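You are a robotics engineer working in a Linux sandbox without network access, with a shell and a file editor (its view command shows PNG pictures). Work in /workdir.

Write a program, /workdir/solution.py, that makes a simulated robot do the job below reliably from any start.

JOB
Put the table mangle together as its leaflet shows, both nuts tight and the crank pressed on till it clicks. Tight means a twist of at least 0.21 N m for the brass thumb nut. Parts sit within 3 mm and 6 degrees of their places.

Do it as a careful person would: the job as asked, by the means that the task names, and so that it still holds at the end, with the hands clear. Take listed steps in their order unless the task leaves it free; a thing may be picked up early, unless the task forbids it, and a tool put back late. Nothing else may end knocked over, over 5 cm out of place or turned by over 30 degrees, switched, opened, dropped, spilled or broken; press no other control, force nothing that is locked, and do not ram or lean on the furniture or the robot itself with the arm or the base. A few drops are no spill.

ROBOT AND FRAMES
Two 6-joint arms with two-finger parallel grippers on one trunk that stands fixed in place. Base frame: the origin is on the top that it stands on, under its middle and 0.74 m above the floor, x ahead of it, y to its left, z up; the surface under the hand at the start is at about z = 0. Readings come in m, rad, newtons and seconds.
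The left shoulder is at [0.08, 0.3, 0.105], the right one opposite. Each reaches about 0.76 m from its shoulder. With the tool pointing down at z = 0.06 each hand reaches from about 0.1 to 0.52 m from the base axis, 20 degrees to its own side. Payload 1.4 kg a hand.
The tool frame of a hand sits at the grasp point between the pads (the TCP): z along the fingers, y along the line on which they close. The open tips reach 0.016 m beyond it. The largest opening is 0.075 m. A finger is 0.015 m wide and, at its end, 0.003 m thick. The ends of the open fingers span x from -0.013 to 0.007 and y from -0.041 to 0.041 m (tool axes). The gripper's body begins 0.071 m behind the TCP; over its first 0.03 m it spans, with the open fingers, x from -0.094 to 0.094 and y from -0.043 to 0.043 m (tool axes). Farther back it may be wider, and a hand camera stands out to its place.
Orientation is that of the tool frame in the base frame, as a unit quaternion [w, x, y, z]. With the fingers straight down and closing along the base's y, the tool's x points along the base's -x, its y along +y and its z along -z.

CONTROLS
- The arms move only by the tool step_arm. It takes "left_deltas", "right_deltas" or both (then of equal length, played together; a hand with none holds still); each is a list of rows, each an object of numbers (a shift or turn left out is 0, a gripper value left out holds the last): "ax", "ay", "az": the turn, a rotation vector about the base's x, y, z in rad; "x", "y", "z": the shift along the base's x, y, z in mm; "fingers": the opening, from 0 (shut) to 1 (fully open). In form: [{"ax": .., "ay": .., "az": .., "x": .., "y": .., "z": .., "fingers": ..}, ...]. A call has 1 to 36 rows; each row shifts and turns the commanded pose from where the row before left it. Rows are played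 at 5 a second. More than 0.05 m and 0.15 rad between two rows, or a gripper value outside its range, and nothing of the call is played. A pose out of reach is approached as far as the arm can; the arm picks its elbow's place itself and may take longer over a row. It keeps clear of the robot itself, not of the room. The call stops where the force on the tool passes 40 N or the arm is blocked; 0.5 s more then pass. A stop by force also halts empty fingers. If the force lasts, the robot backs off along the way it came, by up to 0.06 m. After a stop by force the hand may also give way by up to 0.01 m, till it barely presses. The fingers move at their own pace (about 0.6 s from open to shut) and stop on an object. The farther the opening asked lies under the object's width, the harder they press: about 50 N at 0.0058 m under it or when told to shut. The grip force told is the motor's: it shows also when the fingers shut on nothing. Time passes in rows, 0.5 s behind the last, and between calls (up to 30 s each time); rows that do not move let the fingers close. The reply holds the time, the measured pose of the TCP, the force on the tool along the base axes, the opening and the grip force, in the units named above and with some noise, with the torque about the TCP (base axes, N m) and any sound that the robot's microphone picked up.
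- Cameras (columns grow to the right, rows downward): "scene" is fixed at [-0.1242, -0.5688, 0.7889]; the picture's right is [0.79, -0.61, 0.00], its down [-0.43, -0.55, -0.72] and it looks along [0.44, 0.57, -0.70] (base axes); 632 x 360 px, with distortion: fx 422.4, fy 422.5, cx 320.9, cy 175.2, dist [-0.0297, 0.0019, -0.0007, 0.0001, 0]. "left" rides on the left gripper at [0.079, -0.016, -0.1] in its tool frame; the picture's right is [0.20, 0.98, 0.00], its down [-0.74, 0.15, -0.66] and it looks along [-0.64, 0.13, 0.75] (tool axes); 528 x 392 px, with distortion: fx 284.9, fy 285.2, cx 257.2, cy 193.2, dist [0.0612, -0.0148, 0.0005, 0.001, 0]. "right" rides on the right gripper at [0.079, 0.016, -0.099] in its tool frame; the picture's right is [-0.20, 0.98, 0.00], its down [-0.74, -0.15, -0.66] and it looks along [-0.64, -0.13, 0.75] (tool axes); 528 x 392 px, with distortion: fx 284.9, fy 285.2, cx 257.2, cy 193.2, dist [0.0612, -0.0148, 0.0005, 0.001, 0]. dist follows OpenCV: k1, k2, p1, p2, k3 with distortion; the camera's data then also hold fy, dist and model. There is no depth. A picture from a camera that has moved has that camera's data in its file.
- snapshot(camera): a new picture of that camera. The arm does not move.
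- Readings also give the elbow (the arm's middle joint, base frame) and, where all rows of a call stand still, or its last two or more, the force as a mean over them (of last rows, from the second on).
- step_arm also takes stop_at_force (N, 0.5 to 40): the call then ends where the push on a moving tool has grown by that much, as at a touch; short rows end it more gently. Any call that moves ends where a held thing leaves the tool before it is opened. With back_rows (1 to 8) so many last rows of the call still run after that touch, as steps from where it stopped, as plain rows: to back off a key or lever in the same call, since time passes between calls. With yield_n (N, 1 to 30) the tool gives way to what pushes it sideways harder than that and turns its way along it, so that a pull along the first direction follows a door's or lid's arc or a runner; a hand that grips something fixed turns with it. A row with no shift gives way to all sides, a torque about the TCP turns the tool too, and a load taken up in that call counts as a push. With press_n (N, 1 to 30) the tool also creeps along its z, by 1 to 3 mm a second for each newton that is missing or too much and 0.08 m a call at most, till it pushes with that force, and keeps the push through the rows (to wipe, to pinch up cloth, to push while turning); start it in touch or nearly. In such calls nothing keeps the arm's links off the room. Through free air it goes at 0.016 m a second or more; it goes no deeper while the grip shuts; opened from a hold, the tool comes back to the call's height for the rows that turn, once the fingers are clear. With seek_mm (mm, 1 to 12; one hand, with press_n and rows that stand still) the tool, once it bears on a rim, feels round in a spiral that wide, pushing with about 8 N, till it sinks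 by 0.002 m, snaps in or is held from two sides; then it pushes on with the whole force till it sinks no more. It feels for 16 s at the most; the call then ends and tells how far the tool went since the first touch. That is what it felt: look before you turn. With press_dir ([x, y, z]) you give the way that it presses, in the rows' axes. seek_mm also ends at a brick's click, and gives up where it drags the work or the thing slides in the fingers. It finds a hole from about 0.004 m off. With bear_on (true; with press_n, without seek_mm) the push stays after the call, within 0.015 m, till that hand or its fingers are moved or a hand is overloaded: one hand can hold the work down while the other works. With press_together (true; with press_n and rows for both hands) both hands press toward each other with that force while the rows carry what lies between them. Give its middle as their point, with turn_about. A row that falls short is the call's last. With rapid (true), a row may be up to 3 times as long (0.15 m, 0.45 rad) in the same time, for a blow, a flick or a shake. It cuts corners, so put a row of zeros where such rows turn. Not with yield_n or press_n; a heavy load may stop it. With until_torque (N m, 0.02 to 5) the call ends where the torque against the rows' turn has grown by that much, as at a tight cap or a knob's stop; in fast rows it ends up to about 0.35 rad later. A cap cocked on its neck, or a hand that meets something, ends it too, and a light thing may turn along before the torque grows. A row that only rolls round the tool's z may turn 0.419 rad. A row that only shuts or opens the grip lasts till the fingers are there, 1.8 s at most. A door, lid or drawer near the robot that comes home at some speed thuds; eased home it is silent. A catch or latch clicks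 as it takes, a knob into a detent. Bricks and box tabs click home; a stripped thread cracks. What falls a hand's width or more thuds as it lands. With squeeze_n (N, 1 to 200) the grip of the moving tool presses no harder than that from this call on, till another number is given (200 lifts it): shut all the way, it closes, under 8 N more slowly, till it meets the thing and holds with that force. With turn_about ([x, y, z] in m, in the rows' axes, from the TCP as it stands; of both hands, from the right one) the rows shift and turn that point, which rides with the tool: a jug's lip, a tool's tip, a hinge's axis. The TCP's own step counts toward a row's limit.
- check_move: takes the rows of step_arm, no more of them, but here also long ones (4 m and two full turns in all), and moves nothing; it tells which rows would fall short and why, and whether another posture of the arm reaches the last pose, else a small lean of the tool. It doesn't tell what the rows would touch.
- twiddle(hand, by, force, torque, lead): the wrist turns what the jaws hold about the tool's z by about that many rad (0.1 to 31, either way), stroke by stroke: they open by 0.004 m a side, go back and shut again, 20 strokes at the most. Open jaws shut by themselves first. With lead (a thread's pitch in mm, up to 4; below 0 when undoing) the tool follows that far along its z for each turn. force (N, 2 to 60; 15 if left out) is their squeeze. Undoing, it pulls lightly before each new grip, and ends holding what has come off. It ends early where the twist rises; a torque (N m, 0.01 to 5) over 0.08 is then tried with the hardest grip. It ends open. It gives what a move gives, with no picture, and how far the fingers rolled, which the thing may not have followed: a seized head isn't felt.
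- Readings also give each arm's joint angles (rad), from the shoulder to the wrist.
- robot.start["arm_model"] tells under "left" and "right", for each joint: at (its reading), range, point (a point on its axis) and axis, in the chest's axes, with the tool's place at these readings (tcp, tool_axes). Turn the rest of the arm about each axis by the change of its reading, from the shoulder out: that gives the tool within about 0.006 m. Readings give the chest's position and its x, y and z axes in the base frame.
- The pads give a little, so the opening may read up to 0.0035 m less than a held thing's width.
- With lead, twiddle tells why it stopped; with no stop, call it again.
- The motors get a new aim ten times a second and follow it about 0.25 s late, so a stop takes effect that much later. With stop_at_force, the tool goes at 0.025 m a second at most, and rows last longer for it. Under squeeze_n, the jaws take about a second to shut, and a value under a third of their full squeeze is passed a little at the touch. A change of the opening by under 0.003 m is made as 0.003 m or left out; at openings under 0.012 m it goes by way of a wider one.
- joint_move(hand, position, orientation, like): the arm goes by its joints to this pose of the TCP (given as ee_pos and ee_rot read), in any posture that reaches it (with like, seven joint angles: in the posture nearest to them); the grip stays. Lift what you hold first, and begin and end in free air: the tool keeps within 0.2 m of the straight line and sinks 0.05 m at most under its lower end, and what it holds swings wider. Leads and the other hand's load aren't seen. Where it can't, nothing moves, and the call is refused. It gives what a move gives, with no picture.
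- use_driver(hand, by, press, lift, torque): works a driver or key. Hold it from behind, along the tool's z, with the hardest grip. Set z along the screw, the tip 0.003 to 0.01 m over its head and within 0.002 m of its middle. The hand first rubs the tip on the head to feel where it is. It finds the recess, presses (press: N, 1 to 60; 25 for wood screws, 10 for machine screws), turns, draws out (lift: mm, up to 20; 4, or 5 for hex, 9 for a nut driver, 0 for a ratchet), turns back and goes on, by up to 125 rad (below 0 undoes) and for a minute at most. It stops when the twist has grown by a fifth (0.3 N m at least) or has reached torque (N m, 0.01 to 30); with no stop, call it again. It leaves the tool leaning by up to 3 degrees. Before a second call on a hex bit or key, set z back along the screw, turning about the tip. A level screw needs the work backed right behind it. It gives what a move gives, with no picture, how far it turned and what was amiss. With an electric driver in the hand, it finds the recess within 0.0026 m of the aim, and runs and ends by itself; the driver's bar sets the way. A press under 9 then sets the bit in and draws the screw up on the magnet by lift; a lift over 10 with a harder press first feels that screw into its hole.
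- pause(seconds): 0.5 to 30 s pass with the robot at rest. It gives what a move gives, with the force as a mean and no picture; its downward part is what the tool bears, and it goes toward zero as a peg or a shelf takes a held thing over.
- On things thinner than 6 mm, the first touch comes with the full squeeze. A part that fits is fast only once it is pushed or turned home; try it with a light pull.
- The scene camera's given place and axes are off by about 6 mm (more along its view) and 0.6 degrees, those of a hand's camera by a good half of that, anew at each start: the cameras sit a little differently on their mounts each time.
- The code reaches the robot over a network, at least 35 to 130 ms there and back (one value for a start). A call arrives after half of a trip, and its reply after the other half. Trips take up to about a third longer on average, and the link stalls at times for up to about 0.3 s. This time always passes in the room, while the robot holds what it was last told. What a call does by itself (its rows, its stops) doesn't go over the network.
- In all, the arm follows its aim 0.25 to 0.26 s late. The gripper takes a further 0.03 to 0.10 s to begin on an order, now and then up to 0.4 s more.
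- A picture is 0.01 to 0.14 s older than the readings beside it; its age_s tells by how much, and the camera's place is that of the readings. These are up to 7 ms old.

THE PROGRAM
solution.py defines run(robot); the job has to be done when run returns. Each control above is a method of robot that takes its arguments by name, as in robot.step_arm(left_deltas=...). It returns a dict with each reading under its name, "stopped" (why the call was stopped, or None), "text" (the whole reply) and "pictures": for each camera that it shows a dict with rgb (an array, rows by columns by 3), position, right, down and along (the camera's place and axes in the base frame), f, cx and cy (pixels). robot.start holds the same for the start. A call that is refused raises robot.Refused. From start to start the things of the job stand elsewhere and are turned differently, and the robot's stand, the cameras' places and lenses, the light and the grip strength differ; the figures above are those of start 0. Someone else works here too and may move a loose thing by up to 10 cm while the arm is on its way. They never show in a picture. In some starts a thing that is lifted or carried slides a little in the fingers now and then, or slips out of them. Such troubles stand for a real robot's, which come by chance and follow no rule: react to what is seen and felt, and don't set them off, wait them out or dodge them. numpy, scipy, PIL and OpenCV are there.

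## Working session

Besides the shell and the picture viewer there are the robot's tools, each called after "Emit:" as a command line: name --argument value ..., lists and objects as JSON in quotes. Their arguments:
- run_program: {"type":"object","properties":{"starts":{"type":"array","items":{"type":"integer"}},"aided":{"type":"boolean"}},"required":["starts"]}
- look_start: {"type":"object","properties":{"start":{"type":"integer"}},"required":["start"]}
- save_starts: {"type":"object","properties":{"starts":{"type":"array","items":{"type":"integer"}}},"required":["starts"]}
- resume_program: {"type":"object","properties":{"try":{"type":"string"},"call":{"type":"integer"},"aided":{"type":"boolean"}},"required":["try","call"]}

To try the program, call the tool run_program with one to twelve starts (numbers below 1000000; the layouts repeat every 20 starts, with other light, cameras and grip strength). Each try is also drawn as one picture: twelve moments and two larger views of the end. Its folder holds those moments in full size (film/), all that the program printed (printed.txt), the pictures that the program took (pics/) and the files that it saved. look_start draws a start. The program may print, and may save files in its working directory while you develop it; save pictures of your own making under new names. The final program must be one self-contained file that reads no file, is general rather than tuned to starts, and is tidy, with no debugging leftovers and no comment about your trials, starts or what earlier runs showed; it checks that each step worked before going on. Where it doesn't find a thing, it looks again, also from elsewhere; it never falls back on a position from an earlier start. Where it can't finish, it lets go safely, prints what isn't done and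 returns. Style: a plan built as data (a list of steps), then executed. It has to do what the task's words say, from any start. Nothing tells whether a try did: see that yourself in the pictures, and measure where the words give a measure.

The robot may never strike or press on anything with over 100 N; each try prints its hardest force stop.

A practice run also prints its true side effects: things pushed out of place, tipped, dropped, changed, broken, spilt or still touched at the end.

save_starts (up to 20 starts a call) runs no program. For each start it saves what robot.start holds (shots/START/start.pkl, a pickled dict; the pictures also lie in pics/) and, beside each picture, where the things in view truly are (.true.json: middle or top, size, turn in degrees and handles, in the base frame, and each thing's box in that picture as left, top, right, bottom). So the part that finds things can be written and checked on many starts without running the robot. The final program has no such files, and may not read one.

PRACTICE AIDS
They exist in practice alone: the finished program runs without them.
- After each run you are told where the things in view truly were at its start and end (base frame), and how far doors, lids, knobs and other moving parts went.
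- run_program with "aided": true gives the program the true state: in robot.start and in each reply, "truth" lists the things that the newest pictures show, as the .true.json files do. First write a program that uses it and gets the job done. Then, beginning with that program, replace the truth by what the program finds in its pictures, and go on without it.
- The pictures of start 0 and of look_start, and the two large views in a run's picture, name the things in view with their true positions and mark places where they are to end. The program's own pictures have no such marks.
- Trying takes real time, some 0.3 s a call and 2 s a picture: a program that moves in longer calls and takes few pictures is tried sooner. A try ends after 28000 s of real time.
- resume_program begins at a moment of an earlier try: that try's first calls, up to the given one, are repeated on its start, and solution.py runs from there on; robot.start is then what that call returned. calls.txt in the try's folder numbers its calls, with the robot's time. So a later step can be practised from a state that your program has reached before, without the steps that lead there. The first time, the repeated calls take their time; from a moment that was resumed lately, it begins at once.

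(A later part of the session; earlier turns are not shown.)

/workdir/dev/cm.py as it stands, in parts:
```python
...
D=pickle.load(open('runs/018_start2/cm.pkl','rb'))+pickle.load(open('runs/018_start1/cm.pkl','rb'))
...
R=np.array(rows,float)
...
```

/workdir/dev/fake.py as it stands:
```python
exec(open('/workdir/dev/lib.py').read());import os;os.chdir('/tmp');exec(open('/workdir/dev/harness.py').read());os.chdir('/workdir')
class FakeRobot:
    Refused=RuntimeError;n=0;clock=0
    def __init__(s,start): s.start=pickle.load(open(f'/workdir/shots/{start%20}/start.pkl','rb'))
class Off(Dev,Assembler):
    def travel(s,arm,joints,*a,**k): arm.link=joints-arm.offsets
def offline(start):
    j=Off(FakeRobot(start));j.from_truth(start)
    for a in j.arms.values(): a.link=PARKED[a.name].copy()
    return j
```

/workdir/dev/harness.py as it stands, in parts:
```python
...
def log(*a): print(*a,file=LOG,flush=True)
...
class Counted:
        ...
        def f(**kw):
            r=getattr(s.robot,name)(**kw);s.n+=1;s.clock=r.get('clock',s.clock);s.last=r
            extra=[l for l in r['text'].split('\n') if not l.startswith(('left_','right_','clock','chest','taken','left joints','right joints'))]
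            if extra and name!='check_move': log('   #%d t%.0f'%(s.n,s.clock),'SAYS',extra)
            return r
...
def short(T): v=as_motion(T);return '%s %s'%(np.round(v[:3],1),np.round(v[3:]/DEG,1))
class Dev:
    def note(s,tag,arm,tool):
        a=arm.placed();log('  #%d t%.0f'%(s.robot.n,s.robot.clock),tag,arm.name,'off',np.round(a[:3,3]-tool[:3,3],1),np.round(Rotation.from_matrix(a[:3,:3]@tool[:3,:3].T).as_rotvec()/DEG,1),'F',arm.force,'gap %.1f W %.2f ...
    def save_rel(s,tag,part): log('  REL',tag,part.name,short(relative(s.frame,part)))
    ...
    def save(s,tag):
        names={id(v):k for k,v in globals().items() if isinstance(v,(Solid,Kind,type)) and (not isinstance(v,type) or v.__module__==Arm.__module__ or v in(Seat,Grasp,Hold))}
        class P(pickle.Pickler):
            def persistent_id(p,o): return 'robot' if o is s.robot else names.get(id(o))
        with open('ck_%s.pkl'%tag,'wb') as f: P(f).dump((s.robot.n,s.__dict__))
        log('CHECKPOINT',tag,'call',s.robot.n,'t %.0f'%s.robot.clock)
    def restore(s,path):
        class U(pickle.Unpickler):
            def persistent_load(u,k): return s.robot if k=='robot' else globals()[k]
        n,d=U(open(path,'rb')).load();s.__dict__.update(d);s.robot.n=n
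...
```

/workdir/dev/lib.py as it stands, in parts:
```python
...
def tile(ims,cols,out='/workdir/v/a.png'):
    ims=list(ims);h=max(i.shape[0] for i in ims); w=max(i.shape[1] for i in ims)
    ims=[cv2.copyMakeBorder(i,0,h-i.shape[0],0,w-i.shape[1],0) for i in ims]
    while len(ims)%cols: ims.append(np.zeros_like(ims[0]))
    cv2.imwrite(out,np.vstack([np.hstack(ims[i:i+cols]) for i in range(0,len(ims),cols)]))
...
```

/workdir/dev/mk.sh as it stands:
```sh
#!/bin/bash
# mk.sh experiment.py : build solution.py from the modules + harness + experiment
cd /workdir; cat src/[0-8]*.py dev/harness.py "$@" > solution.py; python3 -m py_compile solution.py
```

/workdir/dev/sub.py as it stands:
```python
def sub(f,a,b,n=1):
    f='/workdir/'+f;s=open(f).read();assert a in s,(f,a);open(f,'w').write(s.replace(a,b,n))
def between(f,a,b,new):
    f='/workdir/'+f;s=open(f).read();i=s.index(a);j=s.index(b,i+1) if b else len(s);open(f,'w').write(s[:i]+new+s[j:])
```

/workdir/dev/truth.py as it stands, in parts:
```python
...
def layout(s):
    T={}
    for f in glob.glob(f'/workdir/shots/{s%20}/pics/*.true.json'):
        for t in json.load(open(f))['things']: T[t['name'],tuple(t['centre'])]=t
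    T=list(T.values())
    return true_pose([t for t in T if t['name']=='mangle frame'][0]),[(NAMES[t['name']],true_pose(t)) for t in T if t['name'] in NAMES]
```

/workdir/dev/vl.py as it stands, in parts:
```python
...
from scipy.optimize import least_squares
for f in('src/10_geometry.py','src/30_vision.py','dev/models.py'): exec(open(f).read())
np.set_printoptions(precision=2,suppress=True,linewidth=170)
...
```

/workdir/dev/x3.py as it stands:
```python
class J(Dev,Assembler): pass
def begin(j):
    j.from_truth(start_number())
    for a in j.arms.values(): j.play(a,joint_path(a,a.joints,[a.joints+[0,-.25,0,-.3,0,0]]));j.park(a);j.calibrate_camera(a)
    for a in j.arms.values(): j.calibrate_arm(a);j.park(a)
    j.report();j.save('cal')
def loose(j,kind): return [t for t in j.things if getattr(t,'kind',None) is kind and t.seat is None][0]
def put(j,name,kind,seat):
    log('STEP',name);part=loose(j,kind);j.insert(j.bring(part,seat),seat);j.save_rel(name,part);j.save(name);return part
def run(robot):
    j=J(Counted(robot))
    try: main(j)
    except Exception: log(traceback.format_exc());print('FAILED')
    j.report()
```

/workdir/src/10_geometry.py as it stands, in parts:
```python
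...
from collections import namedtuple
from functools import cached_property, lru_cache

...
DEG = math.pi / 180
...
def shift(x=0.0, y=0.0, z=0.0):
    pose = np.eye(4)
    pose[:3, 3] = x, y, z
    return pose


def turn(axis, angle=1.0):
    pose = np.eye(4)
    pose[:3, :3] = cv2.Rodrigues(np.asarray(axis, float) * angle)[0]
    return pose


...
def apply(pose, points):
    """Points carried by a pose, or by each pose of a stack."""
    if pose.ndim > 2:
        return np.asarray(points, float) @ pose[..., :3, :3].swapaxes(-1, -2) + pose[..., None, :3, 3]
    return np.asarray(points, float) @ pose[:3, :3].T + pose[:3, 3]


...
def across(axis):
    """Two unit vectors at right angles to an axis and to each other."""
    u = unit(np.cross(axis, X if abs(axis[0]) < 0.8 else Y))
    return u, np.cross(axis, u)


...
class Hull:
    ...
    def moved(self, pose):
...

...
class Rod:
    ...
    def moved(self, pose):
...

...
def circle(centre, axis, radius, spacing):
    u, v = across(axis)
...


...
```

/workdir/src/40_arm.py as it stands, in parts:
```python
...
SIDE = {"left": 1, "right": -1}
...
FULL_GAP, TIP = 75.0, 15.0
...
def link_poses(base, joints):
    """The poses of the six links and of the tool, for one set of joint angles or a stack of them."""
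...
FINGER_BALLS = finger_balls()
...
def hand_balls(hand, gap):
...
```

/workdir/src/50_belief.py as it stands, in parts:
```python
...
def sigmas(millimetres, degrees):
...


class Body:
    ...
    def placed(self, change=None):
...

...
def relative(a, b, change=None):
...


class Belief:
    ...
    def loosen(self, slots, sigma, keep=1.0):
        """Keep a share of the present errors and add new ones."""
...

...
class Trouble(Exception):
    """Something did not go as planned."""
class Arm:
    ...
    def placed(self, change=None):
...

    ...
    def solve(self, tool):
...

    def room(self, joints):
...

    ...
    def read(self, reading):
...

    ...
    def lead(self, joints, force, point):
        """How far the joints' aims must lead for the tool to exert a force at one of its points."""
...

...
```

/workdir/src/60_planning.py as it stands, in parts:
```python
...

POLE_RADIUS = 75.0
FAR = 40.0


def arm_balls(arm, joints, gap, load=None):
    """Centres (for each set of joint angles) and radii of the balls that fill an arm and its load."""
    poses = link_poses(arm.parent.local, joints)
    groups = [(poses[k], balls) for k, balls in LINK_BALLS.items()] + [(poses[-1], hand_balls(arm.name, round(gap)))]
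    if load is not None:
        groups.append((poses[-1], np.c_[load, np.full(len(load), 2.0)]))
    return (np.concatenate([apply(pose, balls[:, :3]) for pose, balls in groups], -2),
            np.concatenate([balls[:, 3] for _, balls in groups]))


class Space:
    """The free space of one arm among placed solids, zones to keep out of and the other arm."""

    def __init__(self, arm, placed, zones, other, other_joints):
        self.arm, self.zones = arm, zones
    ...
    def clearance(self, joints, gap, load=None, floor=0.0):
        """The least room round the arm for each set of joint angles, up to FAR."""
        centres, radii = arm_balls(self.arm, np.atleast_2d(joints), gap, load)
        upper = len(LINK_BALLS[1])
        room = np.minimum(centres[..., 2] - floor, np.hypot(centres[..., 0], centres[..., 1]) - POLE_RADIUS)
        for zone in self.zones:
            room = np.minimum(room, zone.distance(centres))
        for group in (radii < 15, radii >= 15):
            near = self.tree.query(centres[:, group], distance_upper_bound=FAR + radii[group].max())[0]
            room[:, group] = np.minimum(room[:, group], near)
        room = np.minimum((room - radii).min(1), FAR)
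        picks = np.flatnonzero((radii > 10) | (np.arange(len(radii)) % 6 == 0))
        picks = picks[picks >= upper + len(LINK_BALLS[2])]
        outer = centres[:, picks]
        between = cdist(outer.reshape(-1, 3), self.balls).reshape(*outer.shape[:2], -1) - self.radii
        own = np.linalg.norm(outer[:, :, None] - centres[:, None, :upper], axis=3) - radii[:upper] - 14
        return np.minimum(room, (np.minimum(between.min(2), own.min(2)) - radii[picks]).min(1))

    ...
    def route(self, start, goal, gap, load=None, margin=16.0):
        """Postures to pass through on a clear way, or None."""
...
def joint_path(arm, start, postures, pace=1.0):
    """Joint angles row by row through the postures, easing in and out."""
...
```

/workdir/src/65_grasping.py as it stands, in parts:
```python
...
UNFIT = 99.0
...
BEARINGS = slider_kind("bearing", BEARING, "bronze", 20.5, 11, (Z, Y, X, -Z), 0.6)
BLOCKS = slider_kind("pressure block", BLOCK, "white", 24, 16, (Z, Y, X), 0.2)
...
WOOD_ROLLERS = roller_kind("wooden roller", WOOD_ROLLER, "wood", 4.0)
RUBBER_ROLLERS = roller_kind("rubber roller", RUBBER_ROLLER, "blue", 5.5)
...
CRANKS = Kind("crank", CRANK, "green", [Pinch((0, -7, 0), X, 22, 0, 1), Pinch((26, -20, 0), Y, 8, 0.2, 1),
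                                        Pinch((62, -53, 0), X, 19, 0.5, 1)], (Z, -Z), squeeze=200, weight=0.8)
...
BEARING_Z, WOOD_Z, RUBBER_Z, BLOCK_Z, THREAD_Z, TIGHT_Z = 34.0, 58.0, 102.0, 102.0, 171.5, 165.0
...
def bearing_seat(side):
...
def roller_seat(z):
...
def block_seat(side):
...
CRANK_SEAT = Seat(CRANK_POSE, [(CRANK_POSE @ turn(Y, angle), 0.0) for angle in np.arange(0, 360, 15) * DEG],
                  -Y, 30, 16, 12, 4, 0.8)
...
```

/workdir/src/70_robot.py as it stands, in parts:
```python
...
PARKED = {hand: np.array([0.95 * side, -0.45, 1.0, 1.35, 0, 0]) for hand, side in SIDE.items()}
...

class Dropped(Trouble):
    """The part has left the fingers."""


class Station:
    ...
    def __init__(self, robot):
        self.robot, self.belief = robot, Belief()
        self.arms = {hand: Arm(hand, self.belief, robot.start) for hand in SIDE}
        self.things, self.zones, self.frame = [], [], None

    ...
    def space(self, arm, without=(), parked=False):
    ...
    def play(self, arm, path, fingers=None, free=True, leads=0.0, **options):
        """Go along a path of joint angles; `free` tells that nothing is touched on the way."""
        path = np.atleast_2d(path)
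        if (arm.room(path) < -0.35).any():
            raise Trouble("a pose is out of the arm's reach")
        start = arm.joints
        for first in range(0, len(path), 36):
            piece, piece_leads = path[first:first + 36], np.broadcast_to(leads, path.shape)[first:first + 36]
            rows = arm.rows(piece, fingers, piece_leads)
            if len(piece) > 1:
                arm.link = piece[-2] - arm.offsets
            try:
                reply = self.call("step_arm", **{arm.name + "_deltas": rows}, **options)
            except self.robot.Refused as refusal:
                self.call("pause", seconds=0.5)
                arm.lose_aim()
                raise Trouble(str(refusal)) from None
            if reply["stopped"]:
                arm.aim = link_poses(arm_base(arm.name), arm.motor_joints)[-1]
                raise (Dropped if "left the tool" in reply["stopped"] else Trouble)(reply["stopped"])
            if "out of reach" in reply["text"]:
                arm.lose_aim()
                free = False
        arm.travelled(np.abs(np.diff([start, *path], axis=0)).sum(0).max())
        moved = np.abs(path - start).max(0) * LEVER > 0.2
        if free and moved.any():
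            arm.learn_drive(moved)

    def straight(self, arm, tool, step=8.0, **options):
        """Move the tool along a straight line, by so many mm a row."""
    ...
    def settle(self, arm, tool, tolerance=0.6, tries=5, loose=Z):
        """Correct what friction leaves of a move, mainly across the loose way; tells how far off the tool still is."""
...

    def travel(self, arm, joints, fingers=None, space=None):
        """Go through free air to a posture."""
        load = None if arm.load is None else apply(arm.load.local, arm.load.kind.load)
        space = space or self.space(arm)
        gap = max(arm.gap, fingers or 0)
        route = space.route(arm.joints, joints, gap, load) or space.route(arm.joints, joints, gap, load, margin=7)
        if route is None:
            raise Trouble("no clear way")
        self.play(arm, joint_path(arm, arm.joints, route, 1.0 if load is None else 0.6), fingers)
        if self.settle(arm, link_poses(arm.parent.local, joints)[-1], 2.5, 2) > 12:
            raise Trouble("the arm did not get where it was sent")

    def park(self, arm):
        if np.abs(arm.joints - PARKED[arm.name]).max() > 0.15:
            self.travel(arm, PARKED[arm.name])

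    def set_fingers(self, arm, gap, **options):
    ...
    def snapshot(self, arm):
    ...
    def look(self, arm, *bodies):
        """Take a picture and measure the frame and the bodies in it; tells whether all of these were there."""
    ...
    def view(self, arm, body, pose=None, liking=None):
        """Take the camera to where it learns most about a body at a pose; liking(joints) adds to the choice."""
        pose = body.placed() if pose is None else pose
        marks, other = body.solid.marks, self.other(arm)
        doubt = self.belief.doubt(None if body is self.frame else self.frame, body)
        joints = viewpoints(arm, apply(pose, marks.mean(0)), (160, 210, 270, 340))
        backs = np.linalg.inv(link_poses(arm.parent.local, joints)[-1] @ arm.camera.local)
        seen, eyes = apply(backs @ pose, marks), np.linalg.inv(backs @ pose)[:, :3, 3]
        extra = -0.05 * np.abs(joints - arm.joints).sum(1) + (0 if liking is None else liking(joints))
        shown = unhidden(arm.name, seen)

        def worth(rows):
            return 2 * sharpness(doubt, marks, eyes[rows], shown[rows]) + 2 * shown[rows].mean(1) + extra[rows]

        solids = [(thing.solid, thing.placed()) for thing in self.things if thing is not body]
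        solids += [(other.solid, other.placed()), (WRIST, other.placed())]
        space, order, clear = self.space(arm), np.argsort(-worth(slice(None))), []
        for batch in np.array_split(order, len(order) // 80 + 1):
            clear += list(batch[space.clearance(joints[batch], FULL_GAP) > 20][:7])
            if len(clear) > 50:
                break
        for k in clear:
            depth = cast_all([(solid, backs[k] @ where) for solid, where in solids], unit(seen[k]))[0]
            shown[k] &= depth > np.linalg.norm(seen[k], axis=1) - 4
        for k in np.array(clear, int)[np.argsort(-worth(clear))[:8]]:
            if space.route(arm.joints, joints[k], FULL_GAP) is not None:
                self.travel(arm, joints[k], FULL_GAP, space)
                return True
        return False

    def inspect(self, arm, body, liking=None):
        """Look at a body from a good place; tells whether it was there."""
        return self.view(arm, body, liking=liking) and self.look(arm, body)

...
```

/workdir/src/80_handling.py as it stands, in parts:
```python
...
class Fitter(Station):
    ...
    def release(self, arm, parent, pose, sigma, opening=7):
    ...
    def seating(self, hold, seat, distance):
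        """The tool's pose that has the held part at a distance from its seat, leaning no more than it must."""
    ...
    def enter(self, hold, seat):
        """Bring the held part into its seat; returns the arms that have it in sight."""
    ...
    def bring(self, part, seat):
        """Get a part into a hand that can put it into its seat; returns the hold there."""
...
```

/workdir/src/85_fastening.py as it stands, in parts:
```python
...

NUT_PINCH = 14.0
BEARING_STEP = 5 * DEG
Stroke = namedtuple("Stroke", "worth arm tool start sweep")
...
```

View /workdir/v/a.png

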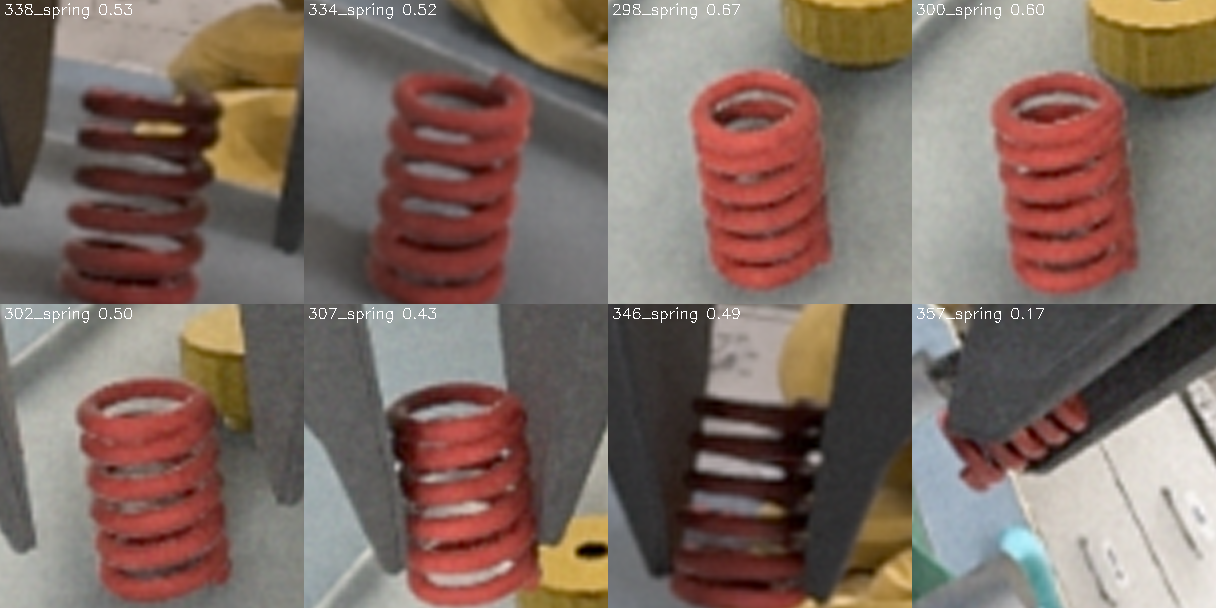

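```bash
cd /workdir && export OMP_NUM_THREADS=1; cat >> dev/lib.py <<'EOF'
def scatter(x,y,col,label='',size=400):
    im=np.full((size,size,3),255,np.uint8);x=np.asarray(x,float);y=np.asarray(y,float);f=lambda v,a:(v-a.min())/(np.ptp(a)+1e-9)*(size-40)+25
    for t in np.linspace(0,1,7):
        u,v=x.min()+t*np.ptp(x),y.min()+t*np.ptp(y);cv2.putText(im,'%.3g'%u,(int(f(u,x))-10,size-4),0,.35,0);cv2.putText(im,'%.3g'%v,(0,size-int(f(v,y))),0,.35,0)
    for u,v,c in zip(x,y,col): cv2.circle(im,(int(f(u,x)),size-int(f(v,y))),2,tuple(map(int,c)),-1)
    cv2.putText(im,label,(40,12),0,.45,0);return im
EOF
python3 - <<'EOF'
__name__='x';exec(open('/workdir/dev/cm.py').read())
col=np.where(R[:,1:2]>0,[0,0,255],np.where(R[:,:1]>0,[0,200,230],[0,160,0]))
tile([scatter(R[:,i],np.minimum(R[:,k],150),col,n) for i,k,n in[(4,3,'base vs pole'),(4,5,'base vs upper'),(6,7,'r vs z')]],3)
EOF
```

```text
(no output)
```

View /workdir/v/a.png

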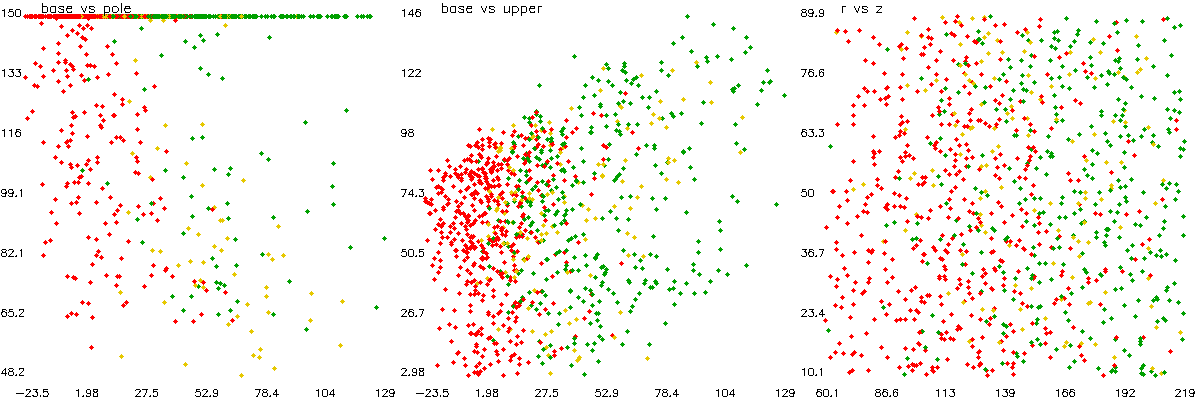

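```bash
cd /workdir && export OMP_NUM_THREADS=1; cat > dev/cm2.py <<'EOF'
__name__='x';exec(open('/workdir/dev/cm.py').read())
from scipy.optimize import minimize
keep=[i for i,(d,r) in enumerate(zip(D,R)) if (r[1] and 'body' in d[3] and r[3]>110) or not r[0]]
y=R[keep,1];Q=np.array([D[i][1] for i in keep]);H=[D[i][0] for i in keep]
P=link_poses(np.eye(4),Q);nf=2*len(FINGER_BALLS)
C=np.array([apply(P[-1][k],hand_balls(h,75)[:,:3]) for k,h in enumerate(H)]);rad=hand_balls('left',75)[:,3]
group=np.where(np.arange(len(rad))<nf,0,np.where(rad==13,1,2))
sel=(np.arange(len(rad))%3==0)|(rad>7);C=C[:,sel];rad=rad[sel];group=group[sel]
L=np.einsum('nij,nki->nkj',P[0][:,:3,:3],C)
def boxd(p,lo,hi): 
    d=np.maximum(np.array(lo)-p,p-np.array(hi));return np.linalg.norm(np.maximum(d,0),axis=-1)+np.minimum(d.max(-1),0)
def clear(v):
    a=boxd(C,(-60,-v[1],-50),(v[0],v[1],v[2]));b=boxd(L,(-30,-v[4],v[5]),(v[3],v[4],v[6]))
    c=np.maximum(np.hypot(C[...,0],C[...,1])-v[7],C[...,2]-v[8])
    return (np.minimum(np.minimum(a,b),c)-rad-np.array(v[9:12])[group]).min(1)
def loss(v): z=clear(v)/3;return np.logaddexp(0,np.where(y>0,z,-z)).clip(0,4).mean()
best=None
for v0 in ([45,45,30,55,45,70,140,44,100,15,15,15],[60,70,15,60,35,80,135,36,80,20,20,20]):
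    r=minimize(loss,v0,method='Powell',options=dict(maxfev=900,xtol=.3));c=clear(r.x)
    print(r.x.round(0),r.fun,len(y),'wrong',((c>0)&(y>0)).sum(),((c<0)&(y==0)).sum(),np.sort(c[y>0])[-8:],np.sort(c[y==0])[:8])
EOF
time python3 dev/cm2.py
```

```text
[ 22.  82.  54.  47.  15.  88. 144.  32. 121.  21.  20.  16.] 0.08566434329931513 753 wrong 8 13 [ 0.63  1.15  1.62  1.84  3.34  8.48  8.61 24.87] [-28.17 -11.55  -8.21  -6.32  -4.35  -2.64  -2.3   -2.02]
[ 14.  76.  47.  39.  12.  89. 139.  21.  89.  30.  27.  24.] 0.08531281638067437 753 wrong 8 11 [ 0.6   0.68  0.68  1.91  4.11  5.11 10.76 26.26] [-28.82 -14.96  -8.85  -6.97  -4.69  -4.59  -3.66  -2.2 ]
real	0m21.540s
user	0m19.567s
sys	0m1.948s
```

```bash
cd /workdir && export OMP_NUM_THREADS=1; python3 - <<'EOF'
exec(open('/workdir/dev/sub.py').read())
sub('src/60_planning.py','''POLE_RADIUS = 75.0
FAR = 40.0
''','''POLE_RADIUS = 75.0
FAR = 40.0


def box_distance(points, middle, half):
    out = np.abs(points - middle) - half
    return np.linalg.norm(np.maximum(out, 0), axis=-1) + np.minimum(out.max(-1), 0)


def leeway(arm, joints, gap):
    """How far the hand is from the zones round the arms' feet that the robot itself keeps it out of."""
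    poses, balls = link_poses(np.eye(4), joints - arm.offsets), hand_balls(arm.name, round(gap))
    balls = balls[(balls[:, 3] > 7) | (np.arange(len(balls)) % 3 == 0)]
    centres = apply(poses[-1], balls[:, :3])
    feet = [box_distance(centres, (0, y, 0), (22, 82, 54)) for y in (0, -600 * SIDE[arm.name])]
    turret = box_distance(centres @ poses[0][:, :3, :3], (10, 0, 116), (37, 15, 28))
    return (np.min([*feet, turret], 0) - balls[:, 3] - 21).min(1)
''')
sub('src/60_planning.py','''        centres, radii = arm_balls(self.arm, np.atleast_2d(joints), gap, load)
''','''        joints = np.atleast_2d(joints)
        centres, radii = arm_balls(self.arm, joints, gap, load)
''')
sub('src/60_planning.py','''        room = np.minimum((room - radii).min(1), FAR)
''','''        room = np.minimum(np.minimum((room - radii).min(1), leeway(self.arm, joints, gap)), FAR)
''')
EOF
(python3 dev/feas.py 'range(0,20,2)' bR,bL > /tmp/a.txt &  python3 dev/feas.py 'range(1,20,2)' bR,bL > /tmp/b.txt; wait); sort -n /tmp/a.txt /tmp/b.txt | cut -c1-100; python3 - <<'EOF'
exec(open('/workdir/dev/fake.py').read())
print([(s,[tuple(int(v) for v in T[:2,3]-(60,-300)) for k,T in layout(s)[1] if k is BEARINGS]) for s in range(20)])
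EOF
```

```text
 0 bL    0.6s 1.3 RL [(120, -80, 0)] w15 pick 8/0.33 seat 22/0.22 att 0
 0 bR    0.5s 1.3 RR [(120, -80, 0)] w15 pick 0/0.41 seat 22/0.19 att 0
 1 bL    0.6s 1.3 RL [(120, -120, 0)] w15 pick 0/0.44 seat 30/0.37 att 0
 1 bR    0.4s 1.3 RR [(310, -290, 0)] w15 pick 0/0.42 seat 22/0.21 att 0
 2 bL    0.8s 1.3 RL [(120, -90, 0)] w15 pick 0/0.42 seat 22/0.23 att 0
 2 bR    0.2s 0.7 R [] w15 pick 22/0.63 seat 22/0.21 att 0
 3 bL    0.5s 1.3 RL [(140, -160, 0)] w15 pick 8/0.34 seat 22/0.32 att 0
 3 bR    0.6s 1.3 RL [(140, -160, 0)] w15 pick 8/0.36 seat 22/0.29 att 0
 4 bL    0.7s 1.4 RL [(180, 120, 0)] w15 pick 15/0.27 seat 22/0.24 att 0
 4 bR    0.2s 0.7 R [] w15 pick 22/0.42 seat 22/0.29 att 0
 5 bL    0.3s 1.8 RL [(180, -180, 0)] w27 pick 15/0.26 seat 22/0.30 att 0
 5 bR    0.2s 0.8 L [] w15 pick 38/0.43 seat 38/0.18 att 0
 6 bL    0.6s 1.3 RL [(150, -40, 0)] w15 pick 0/0.42 seat 22/0.28 att 0
 6 bR    0.7s 1.6 RL [(170, -120, 0)] w15 pick 23/0.20 seat 38/0.42 att 0
 7 bL    0.1s 0.7 L [] w15 pick 30/0.68 seat 30/0.52 att 0
 7 bR    0.4s 1.4 RL [(150, 0, 0)] w15 pick 8/0.28 seat 30/0.29 att 0
 8 bL    0.5s 1.3 RL [(120, -90, 0)] w15 pick 0/0.36 seat 22/0.34 att 0
 8 bR    0.8s 1.4 RR [(180, -380, 0)] w15 pick 0/0.42 seat 30/0.25 att 0
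 9 bL    0.3s 1.3 RL [(120, -100, 0)] w15 pick 15/0.27 seat 22/0.22 att 0
 9 bR    0.2s 0.8 R [] w15 pick 30/0.47 seat 30/0.38 att 0
10 bR    0.2s 0.7 R [] w15 pick 30/0.52 seat 30/0.38 att 0
11 bL    0.5s 1.3 RL [(120, -90, 0)] w15 pick 15/0.25 seat 22/0.31 att 0
11 bR    0.2s 0.8 R [] w15 pick 38/0.49 seat 38/0.44 att 0
12 bR    0.2s 0.7 R [] w15 pick 30/0.46 seat 30/0.36 att 0
13 bL    0.5s 1.3 RL [(130, 50, 0)] w15 pick 0/0.42 seat 30/0.34 att 0
13 bR    0.3s 1.3 RR [(260, -500, 0)] w15 pick 0/0.42 seat 22/0.25 att 0
14 bL    0.8s 1.3 RL [(170, -120, 0)] w15 pick 0/0.43 seat 22/0.32 att 0
14 bR    0.7s 1.5 RR [(120, -530, 0)] w15 pick 15/0.23 seat 38/0.40 att 0
15 bL    0.4s 1.3 RL [(120, -110, 0)] w15 pick 15/0.27 seat 22/0.28 att 0
15 bR    0.4s 1.9 RL [(210, -140, 0)] w27 pick 15/0.25 seat 38/0.46 att 0
16 bL    0.6s 1.3 RL [(170, -10, 0)] w15 pick 8/0.33 seat 22/0.25 att 0
16 bR    0.2s 0.8 R [] w15 pick 30/0.48 seat 30/0.33 att 0
17 bL    0.2s 0.8 L [] w15 pick 45/0.25 seat 45/0.82 att 0
17 bR    0.2s 0.7 R [] w15 pick 22/0.40 seat 22/0.22 att 0
18 bL    0.8s 1.5 RL [(392, -15, 14)] w15 pick 8/0.32 seat 22/0.24 att 0
18 bR    0.3s 1.3 RR [(280, -280, 0)] w15 pick 15/0.26 seat 22/0.29 att 0
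19 bL    0.5s 1.3 RL [(150, 20, 0)] w15 pick 0/0.44 seat 22/0.21 att 0
19 bR    0.2s 0.7 R [] w15 pick 30/0.42 seat 30/0.34 att 0
[(0, [(176, -21), (163, 29)]), (1, [(188, -54), (163, -189)]), (2, [(178, -143), (196, -23)]), (3, [(4, 164), (125, 96)]), (4, [(142, -70), (5, -153)]), (5, [(205, 58), (101, -3)]), (6, [(94, 24), (191, 3)]), (7, [(85, 73), (63, 123)]), (8, [(144, 133), (144, 7)]), (9, [(165, -52), (67, -130)]), (10, [(198, 12)]), (11, [(186, 140), (96, -39)]), (12, [(202, -56)]), (13, [(175, -57), (60, -173)]), (14, [(94, -5), (198, 42)]), (15, [(88, 6), (147, -62)]), (16, [(194, -59), (175, 6)]), (17, [(69, -125), (200, 3)]), (18, [(144, -62), (42, -126)]), (19, [(94, -152), (194, -161)])]
```

```bash
cd /workdir && export OMP_NUM_THREADS=1; cat > /tmp/t.py <<'EOF'
exec(open('/workdir/dev/fake.py').read())
j=offline(2);j.restore('/workdir/runs/017_start2/ck_fB.pkl');arm=j.arms['right'];j.arms['left'].link=PARKED['left'].copy()
sp=j.space(arm);print(arm.gap,arm.joints,short(arm.placed()),[sp.clearance(arm.joints,g) for g in (arm.gap,75)])
for g in (arm.gap,75):
  for m in (16,7):
    t=time.time();r=sp.route(arm.joints,PARKED['right'],g,None,m);print(g,m,r,time.time()-t)
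EOF
python3 /tmp/t.py
```

```text
18.0 [ 0.33  0.71  1.1   0.92 -0.93 -0.95] [504.8 -31.6 115.5] [-90.2  97.6  54. ] [array([0.17]), array([-11.52])]
18.0 16 [array([ 0.34,  0.53,  1.02,  0.9 , -0.9 , -0.99]), array([-0.95, -0.45,  1.  ,  1.35,  0.  ,  0.  ])] 0.09694790840148926
18.0 7 [array([ 0.34,  0.53,  1.02,  0.9 , -0.9 , -0.99]), array([-0.95, -0.45,  1.  ,  1.35,  0.  ,  0.  ])] 0.10665559768676758
75 16 None 0.4314534664154053
75 7 None 0.4572024345397949
```

```bash
cd /workdir && export OMP_NUM_THREADS=1; python3 - <<'EOF'
exec(open('/workdir/dev/sub.py').read())
between('src/70_robot.py','    def travel(self','    def park(self','''    def travel(self, arm, joints, fingers=None, space=None):
        """Go through free air to a posture, and set the fingers on arriving."""
        load = None if arm.load is None else apply(arm.load.local, arm.load.kind.load)
        space = space or self.space(arm)
        route = space.route(arm.joints, joints, arm.gap, load) or space.route(arm.joints, joints, arm.gap, load, margin=7)
        if route is None:
            raise Blocked("no clear way")
        self.play(arm, joint_path(arm, arm.joints, route, 1.0 if load is None else 0.6))
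        if self.settle(arm, link_poses(arm.parent.local, joints)[-1], 2.5, 2) > 12:
            raise Trouble("the arm did not get where it was sent")
        if fingers is not None and abs(fingers - arm.gap) > 3:
            self.set_fingers(arm, fingers)

''')
sub('src/70_robot.py','''class Dropped(Trouble):''','''class Blocked(Trouble):
    """There is no clear way, and nothing has moved."""


class Dropped(Trouble):''')
between('src/70_robot.py','''        for k in np.array(clear, int)[np.argsort(-worth(clear))[:8]]:''','''    def inspect(self''','''        for k in np.array(clear, int)[np.argsort(-worth(clear))[:6]]:
            with suppress(Blocked):
                self.travel(arm, joints[k], FULL_GAP, space)
                return True
        return False

''')
sub('src/10_geometry.py','from functools','from contextlib import suppress\nfrom functools')
sub('src/70_robot.py','''            if "out of reach" in reply["text"]:''','''            self.clicks += "click" in reply["text"]
            if "out of reach" in reply["text"]:''')
sub('src/70_robot.py','''        self.things, self.zones, self.frame = [], [], None''','''        self.things, self.zones, self.frame, self.clicks = [], [], None, 0''')
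open('/workdir/src/85_fastening.py','a').write('''
    def best_poke(self, arm, point, way):
        """The cost and the tool's pose for pushing at a point along a way with the shut fingertips."""
        level = shift(*point)
        level[:3, :3] = np.array([*across(way), way]).T
        tools = np.array([level @ turn(Z, bearing) @ turn(X, lean) @ turn(Z, roll) @ shift(*-FINGERTIP)
                          for bearing in np.arange(0, 360, 20) * DEG for lean in np.arange(5, 56, 10) * DEG
                          for roll in np.arange(0, 360, 20) * DEG])
        joints = np.array([arm.solve(shift(*-back * way) @ tools) for back in (8, 30, -12)])
        rows = np.flatnonzero(arm.room(joints).min(0) > 0.12)
        leads = np.array([arm.lead(joints[0, row], 30 * way, FINGERTIP) for row in rows]).reshape(-1, 6)
        costs = np.linalg.norm(leads, axis=1) + (arm.room(joints[0, rows] + leads) < 0.05)
        rows, costs = rows[np.argsort(costs)[:80]], np.sort(costs)[:80]
        clear = self.space(arm, parked=True).clearance(joints[:2, rows].reshape(-1, 6), 0).reshape(2, -1).min(0) > 2.5
        return (costs[clear][0], tools[rows[clear][0]]) if clear.any() else (UNFIT, None)
''')
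sub('src/85_fastening.py','NUT_PINCH = 14.0','NUT_PINCH = 14.0\nFINGERTIP = np.array([4.0, 0, 13.5])')
EOF
cat > dev/x8.py <<'EOF'
def push(j,arm,T,way,point,forces,tag):
    q=arm.solve(T);last=0;c=j.clicks
    for F in forces:
        j.play(arm,[q]*3,free=False,leads=np.array([arm.lead(q,f*way,point) for f in np.linspace(last,F,4)[1:]]));last=F;j.note('%s F%d'%(tag,F),arm,T)
        if j.clicks>c or (arm.placed()-T)[:3,3]@way>14: break
    j.play(arm,[q]*4,free=False,leads=np.array([arm.lead(q,f*way,point) for f in np.linspace(last,0,5)[1:]]));j.note(tag+' off',arm,T)
def main(j):
    begin(j)
    for name,kind,seat in [('bR',BEARINGS,bearing_seat(-1)),('bL',BEARINGS,bearing_seat(1)),('wood',WOOD_ROLLERS,roller_seat(WOOD_Z)),('rub',RUBBER_ROLLERS,roller_seat(RUBBER_Z)),('pR',BLOCKS,block_seat(-1))]: put(j,name,kind,seat)
    seat=CRANK_SEAT;crank=loose(j,CRANKS);hold=j.bring(crank,seat);arm=hold.arm;j.save('crankheld');ws=j.enter(hold,seat);j.save_rel('crank',crank);j.save('crankon')
    way=j.frame.placed()[:3,1]
    push(j,arm,j.seating(hold,seat,0),way,crank.local[:3,3],(1,2,3,4,6),'held')
    for w in ws: j.look(w,crank)
    j.save_rel('pushed',crank);j.straight(arm,arm.placed(),free=False);j.save('crankin')
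    j.release(arm,j.frame,relative(j.frame,crank),sigmas((.5,1.5,.5),(1,30,1)),30)
    j.straight(arm,arm.placed()@shift(z=-45));j.robot.robot.snapshot(camera=arm.name)
    for w in ws: j.look(w,crank)
    j.save_rel('free',crank);j.save('crankfree')
    arm=j.arms['right'];cost,T=j.best_poke(arm,apply(crank.placed(),-24*Y),way);log('poke',cost,short(T))
    j.travel(arm,arm.solve(shift(*-30*way)@T),0);j.settle(arm,shift(*-8*way)@T);j.straight(arm,T,2,free=False);j.save('poke')
    push(j,arm,T,way,FINGERTIP,range(3,34,3),'poke')
    j.straight(arm,shift(*-30*way)@T);j.belief.loosen(crank.slots[1:2],[4])
    for w in ws: j.look(w,crank)
    j.save_rel('end',crank)
EOF
dev/mk.sh dev/x3.py dev/x8.py
```

```text
(no output)
```

Emit:
run_program --starts '[2,8,5,7]'

```text
start 2: the program ran to its end; ended at 482 s after 324 calls; force stops 0; side effects: none; picture: runs/019_start2/film.png
truly, at the start (base frame, m): mangle frame middle [0.434, 0.007, 0.091], turned -91.0 degrees; bronze bearing middle [0.238, -0.443, 0.012], turned 8.0 degrees; pressure block middle [0.319, -0.255, 0.023], turned -94.0 degrees; coil spring middle [0.373, -0.259, 0.017], turned -94.0 degrees; bronze bearing middle [0.256, -0.323, 0.016], turned -94.0 degrees; pressure block middle [0.314, -0.327, 0.023], turned -94.0 degrees; coil spring middle [0.368, -0.33, 0.017], turned -94.0 degrees; wooden roller middle [0.214, -0.017, 0.032], turned 6.0 degrees; rubber roller middle [0.291, -0.02, 0.032], turned 6.0 degrees; feed board middle [0.317, 0.31, 0.015], turned 5.0 degrees; feed board middle [0.325, 0.23, 0.015], turned 5.0 degrees; top beam middle [0.309, 0.401, 0.02], turned 5.0 degrees; brass thumb nut middle [0.425, -0.262, 0.012], turned -94.0 degrees; brass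 thumb nut middle [0.42, -0.334, 0.012], turned -94.0 degrees; mangle crank middle [0.49, -0.302, 0.015], turned -5.0 degrees; small parts tray middle [0.381, -0.295, 0.006], turned -94.0 degrees
truly, at the end (base frame, m): mangle frame middle [0.433, 0.01, 0.091], turned -91.0 degrees; bronze bearing middle [0.431, -0.114, 0.046], turned 89.0 degrees; pressure block middle [0.432, -0.114, 0.121], turned -91.0 degrees; coil spring middle [0.373, -0.259, 0.017], turned -94.0 degrees; pressure block middle [0.314, -0.327, 0.023], turned -94.0 degrees; coil spring middle [0.368, -0.33, 0.017], turned -94.0 degrees; wooden roller middle [0.434, 0.012, 0.058], turned 179.0 degrees; rubber roller middle [0.433, 0.001, 0.102], turned -1.0 degrees; feed board middle [0.317, 0.31, 0.015], turned 5.0 degrees; feed board middle [0.325, 0.23, 0.015], turned 5.0 degrees; top beam middle [0.309, 0.401, 0.02], turned 5.0 degrees; brass thumb nut middle [0.425, -0.262, 0.012], turned -94.0 degrees; brass thumb nut middle [0.42, -0.334, 0.012], turned -94.0 degrees; mangle crank middle [0.431, -0.172, 0.071], turned -1.0 degrees; small parts tray middle [0.381, -0.295, 0.006], turned -94.0 degrees; roller rest middle [0.252, -0.013, 0.018], turned -84.0 degrees

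start 8: the program ran to its end; ended at 149 s after 86 calls; force stops 0; side effects: none; picture: runs/019_start8/film.png
truly, at the start (base frame, m): mangle frame middle [0.391, 0.123, 0.091], turned -87.0 degrees; bronze bearing middle [0.204, -0.167, 0.016], turned -72.0 degrees; pressure block middle [0.252, -0.203, 0.023], turned -92.0 degrees; coil spring middle [0.306, -0.205, 0.017], turned -92.0 degrees; bronze bearing middle [0.204, -0.293, 0.016], turned 142.0 degrees; pressure block middle [0.249, -0.275, 0.023], turned -92.0 degrees; coil spring middle [0.303, -0.277, 0.017], turned -92.0 degrees; wooden roller middle [0.178, 0.058, 0.032], turned 1.0 degrees; rubber roller middle [0.254, 0.049, 0.032], turned 1.0 degrees; feed board middle [0.291, 0.449, 0.015], turned -4.0 degrees; feed board middle [0.285, 0.369, 0.015], turned -4.0 degrees; top beam middle [0.297, 0.54, 0.02], turned -4.0 degrees; brass thumb nut middle [0.358, -0.207, 0.012], turned -92.0 degrees; brass thumb nut middle [0.355, -0.279, 0.012], turned -92.0 degrees; mangle crank middle [0.424, -0.245, 0.015], turned -3.0 degrees; small parts tray middle [0.315, -0.241, 0.006], turned -92.0 degrees
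truly, at the end (base frame, m): mangle frame middle [0.391, 0.123, 0.091], turned -87.0 degrees; bronze bearing middle [0.398, 0.0, 0.046], turned -87.0 degrees; pressure block middle [0.252, -0.203, 0.023], turned -92.0 degrees; coil spring middle [0.306, -0.205, 0.017], turned -92.0 degrees; bronze bearing middle [0.21, -0.289, 0.016], turned 141.0 degrees; pressure block middle [0.249, -0.275, 0.023], turned -92.0 degrees; coil spring middle [0.303, -0.277, 0.017], turned -92.0 degrees; wooden roller middle [0.178, 0.058, 0.032], turned 1.0 degrees; rubber roller middle [0.254, 0.049, 0.032], turned 1.0 degrees; feed board middle [0.291, 0.449, 0.015], turned -4.0 degrees; feed board middle [0.285, 0.369, 0.015], turned -4.0 degrees; top beam middle [0.297, 0.54, 0.02], turned -4.0 degrees; brass thumb nut middle [0.358, -0.207, 0.012], turned -92.0 degrees; brass thumb nut middle [0.355, -0.279, 0.012], turned -92.0 degrees; mangle crank middle [0.424, -0.245, 0.015], turned -3.0 degrees; small parts tray middle [0.315, -0.241, 0.006], turned -92.0 degrees
FAILED

start 5: the program ran to its end; ended at 435 s after 297 calls; force stops 0; side effects: mangle lower is still touched; picture: runs/019_start5/film.png
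truly, at the start (base frame, m): mangle frame middle [0.446, 0.106, 0.091], turned -89.0 degrees; bronze bearing middle [0.265, -0.242, 0.016], turned 8.0 degrees; pressure block middle [0.325, -0.209, 0.023], turned -91.0 degrees; coil spring middle [0.379, -0.209, 0.017], turned -91.0 degrees; bronze bearing middle [0.161, -0.303, 0.012], turned 120.0 degrees; pressure block middle [0.324, -0.281, 0.023], turned -91.0 degrees; coil spring middle [0.378, -0.281, 0.017], turned -91.0 degrees; wooden roller middle [0.232, 0.049, 0.032], turned 0.0 degrees; rubber roller middle [0.308, 0.038, 0.032], turned 0.0 degrees; feed board middle [0.319, 0.417, 0.015], turned -3.0 degrees; feed board middle [0.315, 0.337, 0.015], turned -3.0 degrees; top beam middle [0.323, 0.509, 0.02], turned -3.0 degrees; brass thumb nut middle [0.431, -0.21, 0.012], turned -91.0 degrees; brass thumb nut middle [0.43, -0.282, 0.012], turned -91.0 degrees; mangle crank middle [0.499, -0.246, 0.015], turned -2.0 degrees; small parts tray middle [0.389, -0.245, 0.006], turned -91.0 degrees
truly, at the end (base frame, m): mangle frame middle [0.446, 0.106, 0.091], turned -89.0 degrees; bronze bearing middle [0.448, -0.018, 0.046], turned 91.0 degrees; pressure block middle [0.325, -0.209, 0.023], turned -91.0 degrees; coil spring middle [0.379, -0.209, 0.017], turned -91.0 degrees; pressure block middle [0.324, -0.281, 0.023], turned -91.0 degrees; coil spring middle [0.378, -0.281, 0.017], turned -91.0 degrees; wooden roller middle [0.445, 0.105, 0.121], turned 0.0 degrees; rubber roller middle [0.308, 0.038, 0.032], turned 0.0 degrees; feed board middle [0.319, 0.417, 0.015], turned -3.0 degrees; feed board middle [0.315, 0.337, 0.015], turned -3.0 degrees; top beam middle [0.323, 0.509, 0.02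], turned -3.0 degrees; brass thumb nut middle [0.431, -0.21, 0.012], turned -91.0 degrees; brass thumb nut middle [0.43, -0.282, 0.012], turned -91.0 degrees; mangle crank middle [0.499, -0.246, 0.015], turned -2.0 degrees; roller rest middle [0.271, 0.049, 0.018], turned -90.0 degrees; long parts tray middle [0.319, 0.427, 0.006], turned -93.0 degrees
FAILED

start 7: the program ran to its end; ended at 100 s after 46 calls; force stops 0; side effects: none; picture: runs/019_start7/film.png
truly, at the start (base frame, m): mangle frame middle [0.444, 0.204, 0.091], turned -85.0 degrees; bronze bearing middle [0.145, -0.227, 0.012], turned -163.0 degrees; pressure block middle [0.318, -0.098, 0.023], turned -87.0 degrees; coil spring middle [0.372, -0.095, 0.017], turned -87.0 degrees; bronze bearing middle [0.123, -0.177, 0.012], turned 146.0 degrees; pressure block middle [0.321, -0.17, 0.023], turned -87.0 degrees; coil spring middle [0.375, -0.167, 0.017], turned -87.0 degrees; wooden roller middle [0.228, 0.205, 0.032], turned -1.0 degrees; rubber roller middle [0.303, 0.192, 0.032], turned -1.0 degrees; feed board middle [0.368, 0.567, 0.015], turned 1.0 degrees; feed board middle [0.369, 0.487, 0.015], turned 1.0 degrees; top beam middle [0.366, 0.659, 0.02], turned 1.0 degrees; brass thumb nut middle [0.424, -0.093, 0.012], turned -87.0 degrees; brass thumb nut middle [0.427, -0.165, 0.012], turned -87.0 degrees; mangle crank middle [0.494, -0.126, 0.015], turned 2.0 degrees; yellow t-shirt middle [0.383, -0.351, 0.032], its own corners (two of the hem, then the upper outer ends) [[0.304, -0.355, 0.001], [0.376, -0.347, 0.001], [0.432, -0.449, 0.001], [0.328, -0.274, 0.001]], the middle of its top edge [0.467, -0.373, 0.005], 21% lying open
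truly, at the end (base frame, m): mangle frame middle [0.444, 0.204, 0.091], turned -85.0 degrees; pressure block middle [0.318, -0.098, 0.023], turned -87.0 degrees; coil spring middle [0.372, -0.095, 0.017], turned -87.0 degrees; bronze bearing middle [0.123, -0.177, 0.012], turned 146.0 degrees; pressure block middle [0.321, -0.17, 0.023], turned -87.0 degrees; coil spring middle [0.375, -0.167, 0.017], turned -87.0 degrees; wooden roller middle [0.228, 0.205, 0.032], turned -1.0 degrees; rubber roller middle [0.303, 0.192, 0.032], turned -1.0 degrees; feed board middle [0.368, 0.567, 0.015], turned 1.0 degrees; feed board middle [0.369, 0.487, 0.015], turned 1.0 degrees; top beam middle [0.366, 0.659, 0.02], turned 1.0 degrees; brass thumb nut middle [0.424, -0.093, 0.012], turned -87.0 degrees; brass thumb nut middle [0.427, -0.165, 0.012], turned -87.0 degrees; mangle crank middle [0.494, -0.126, 0.015], turned 2.0 degrees; small parts tray middle [0.384, -0.131, 0.006], turned -87.0 degrees; yellow t-shirt middle [0.383, -0.351, 0.032], its own corners (two of the hem, then the upper outer ends) [[0.304, -0.355, 0.001], [0.376, -0.347, 0.001], [0.432, -0.449, 0.001], [0.328, -0.274, 0.001]], the middle of its top edge [0.467, -0.373, 0.005], 21% lying open
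FAILED
```

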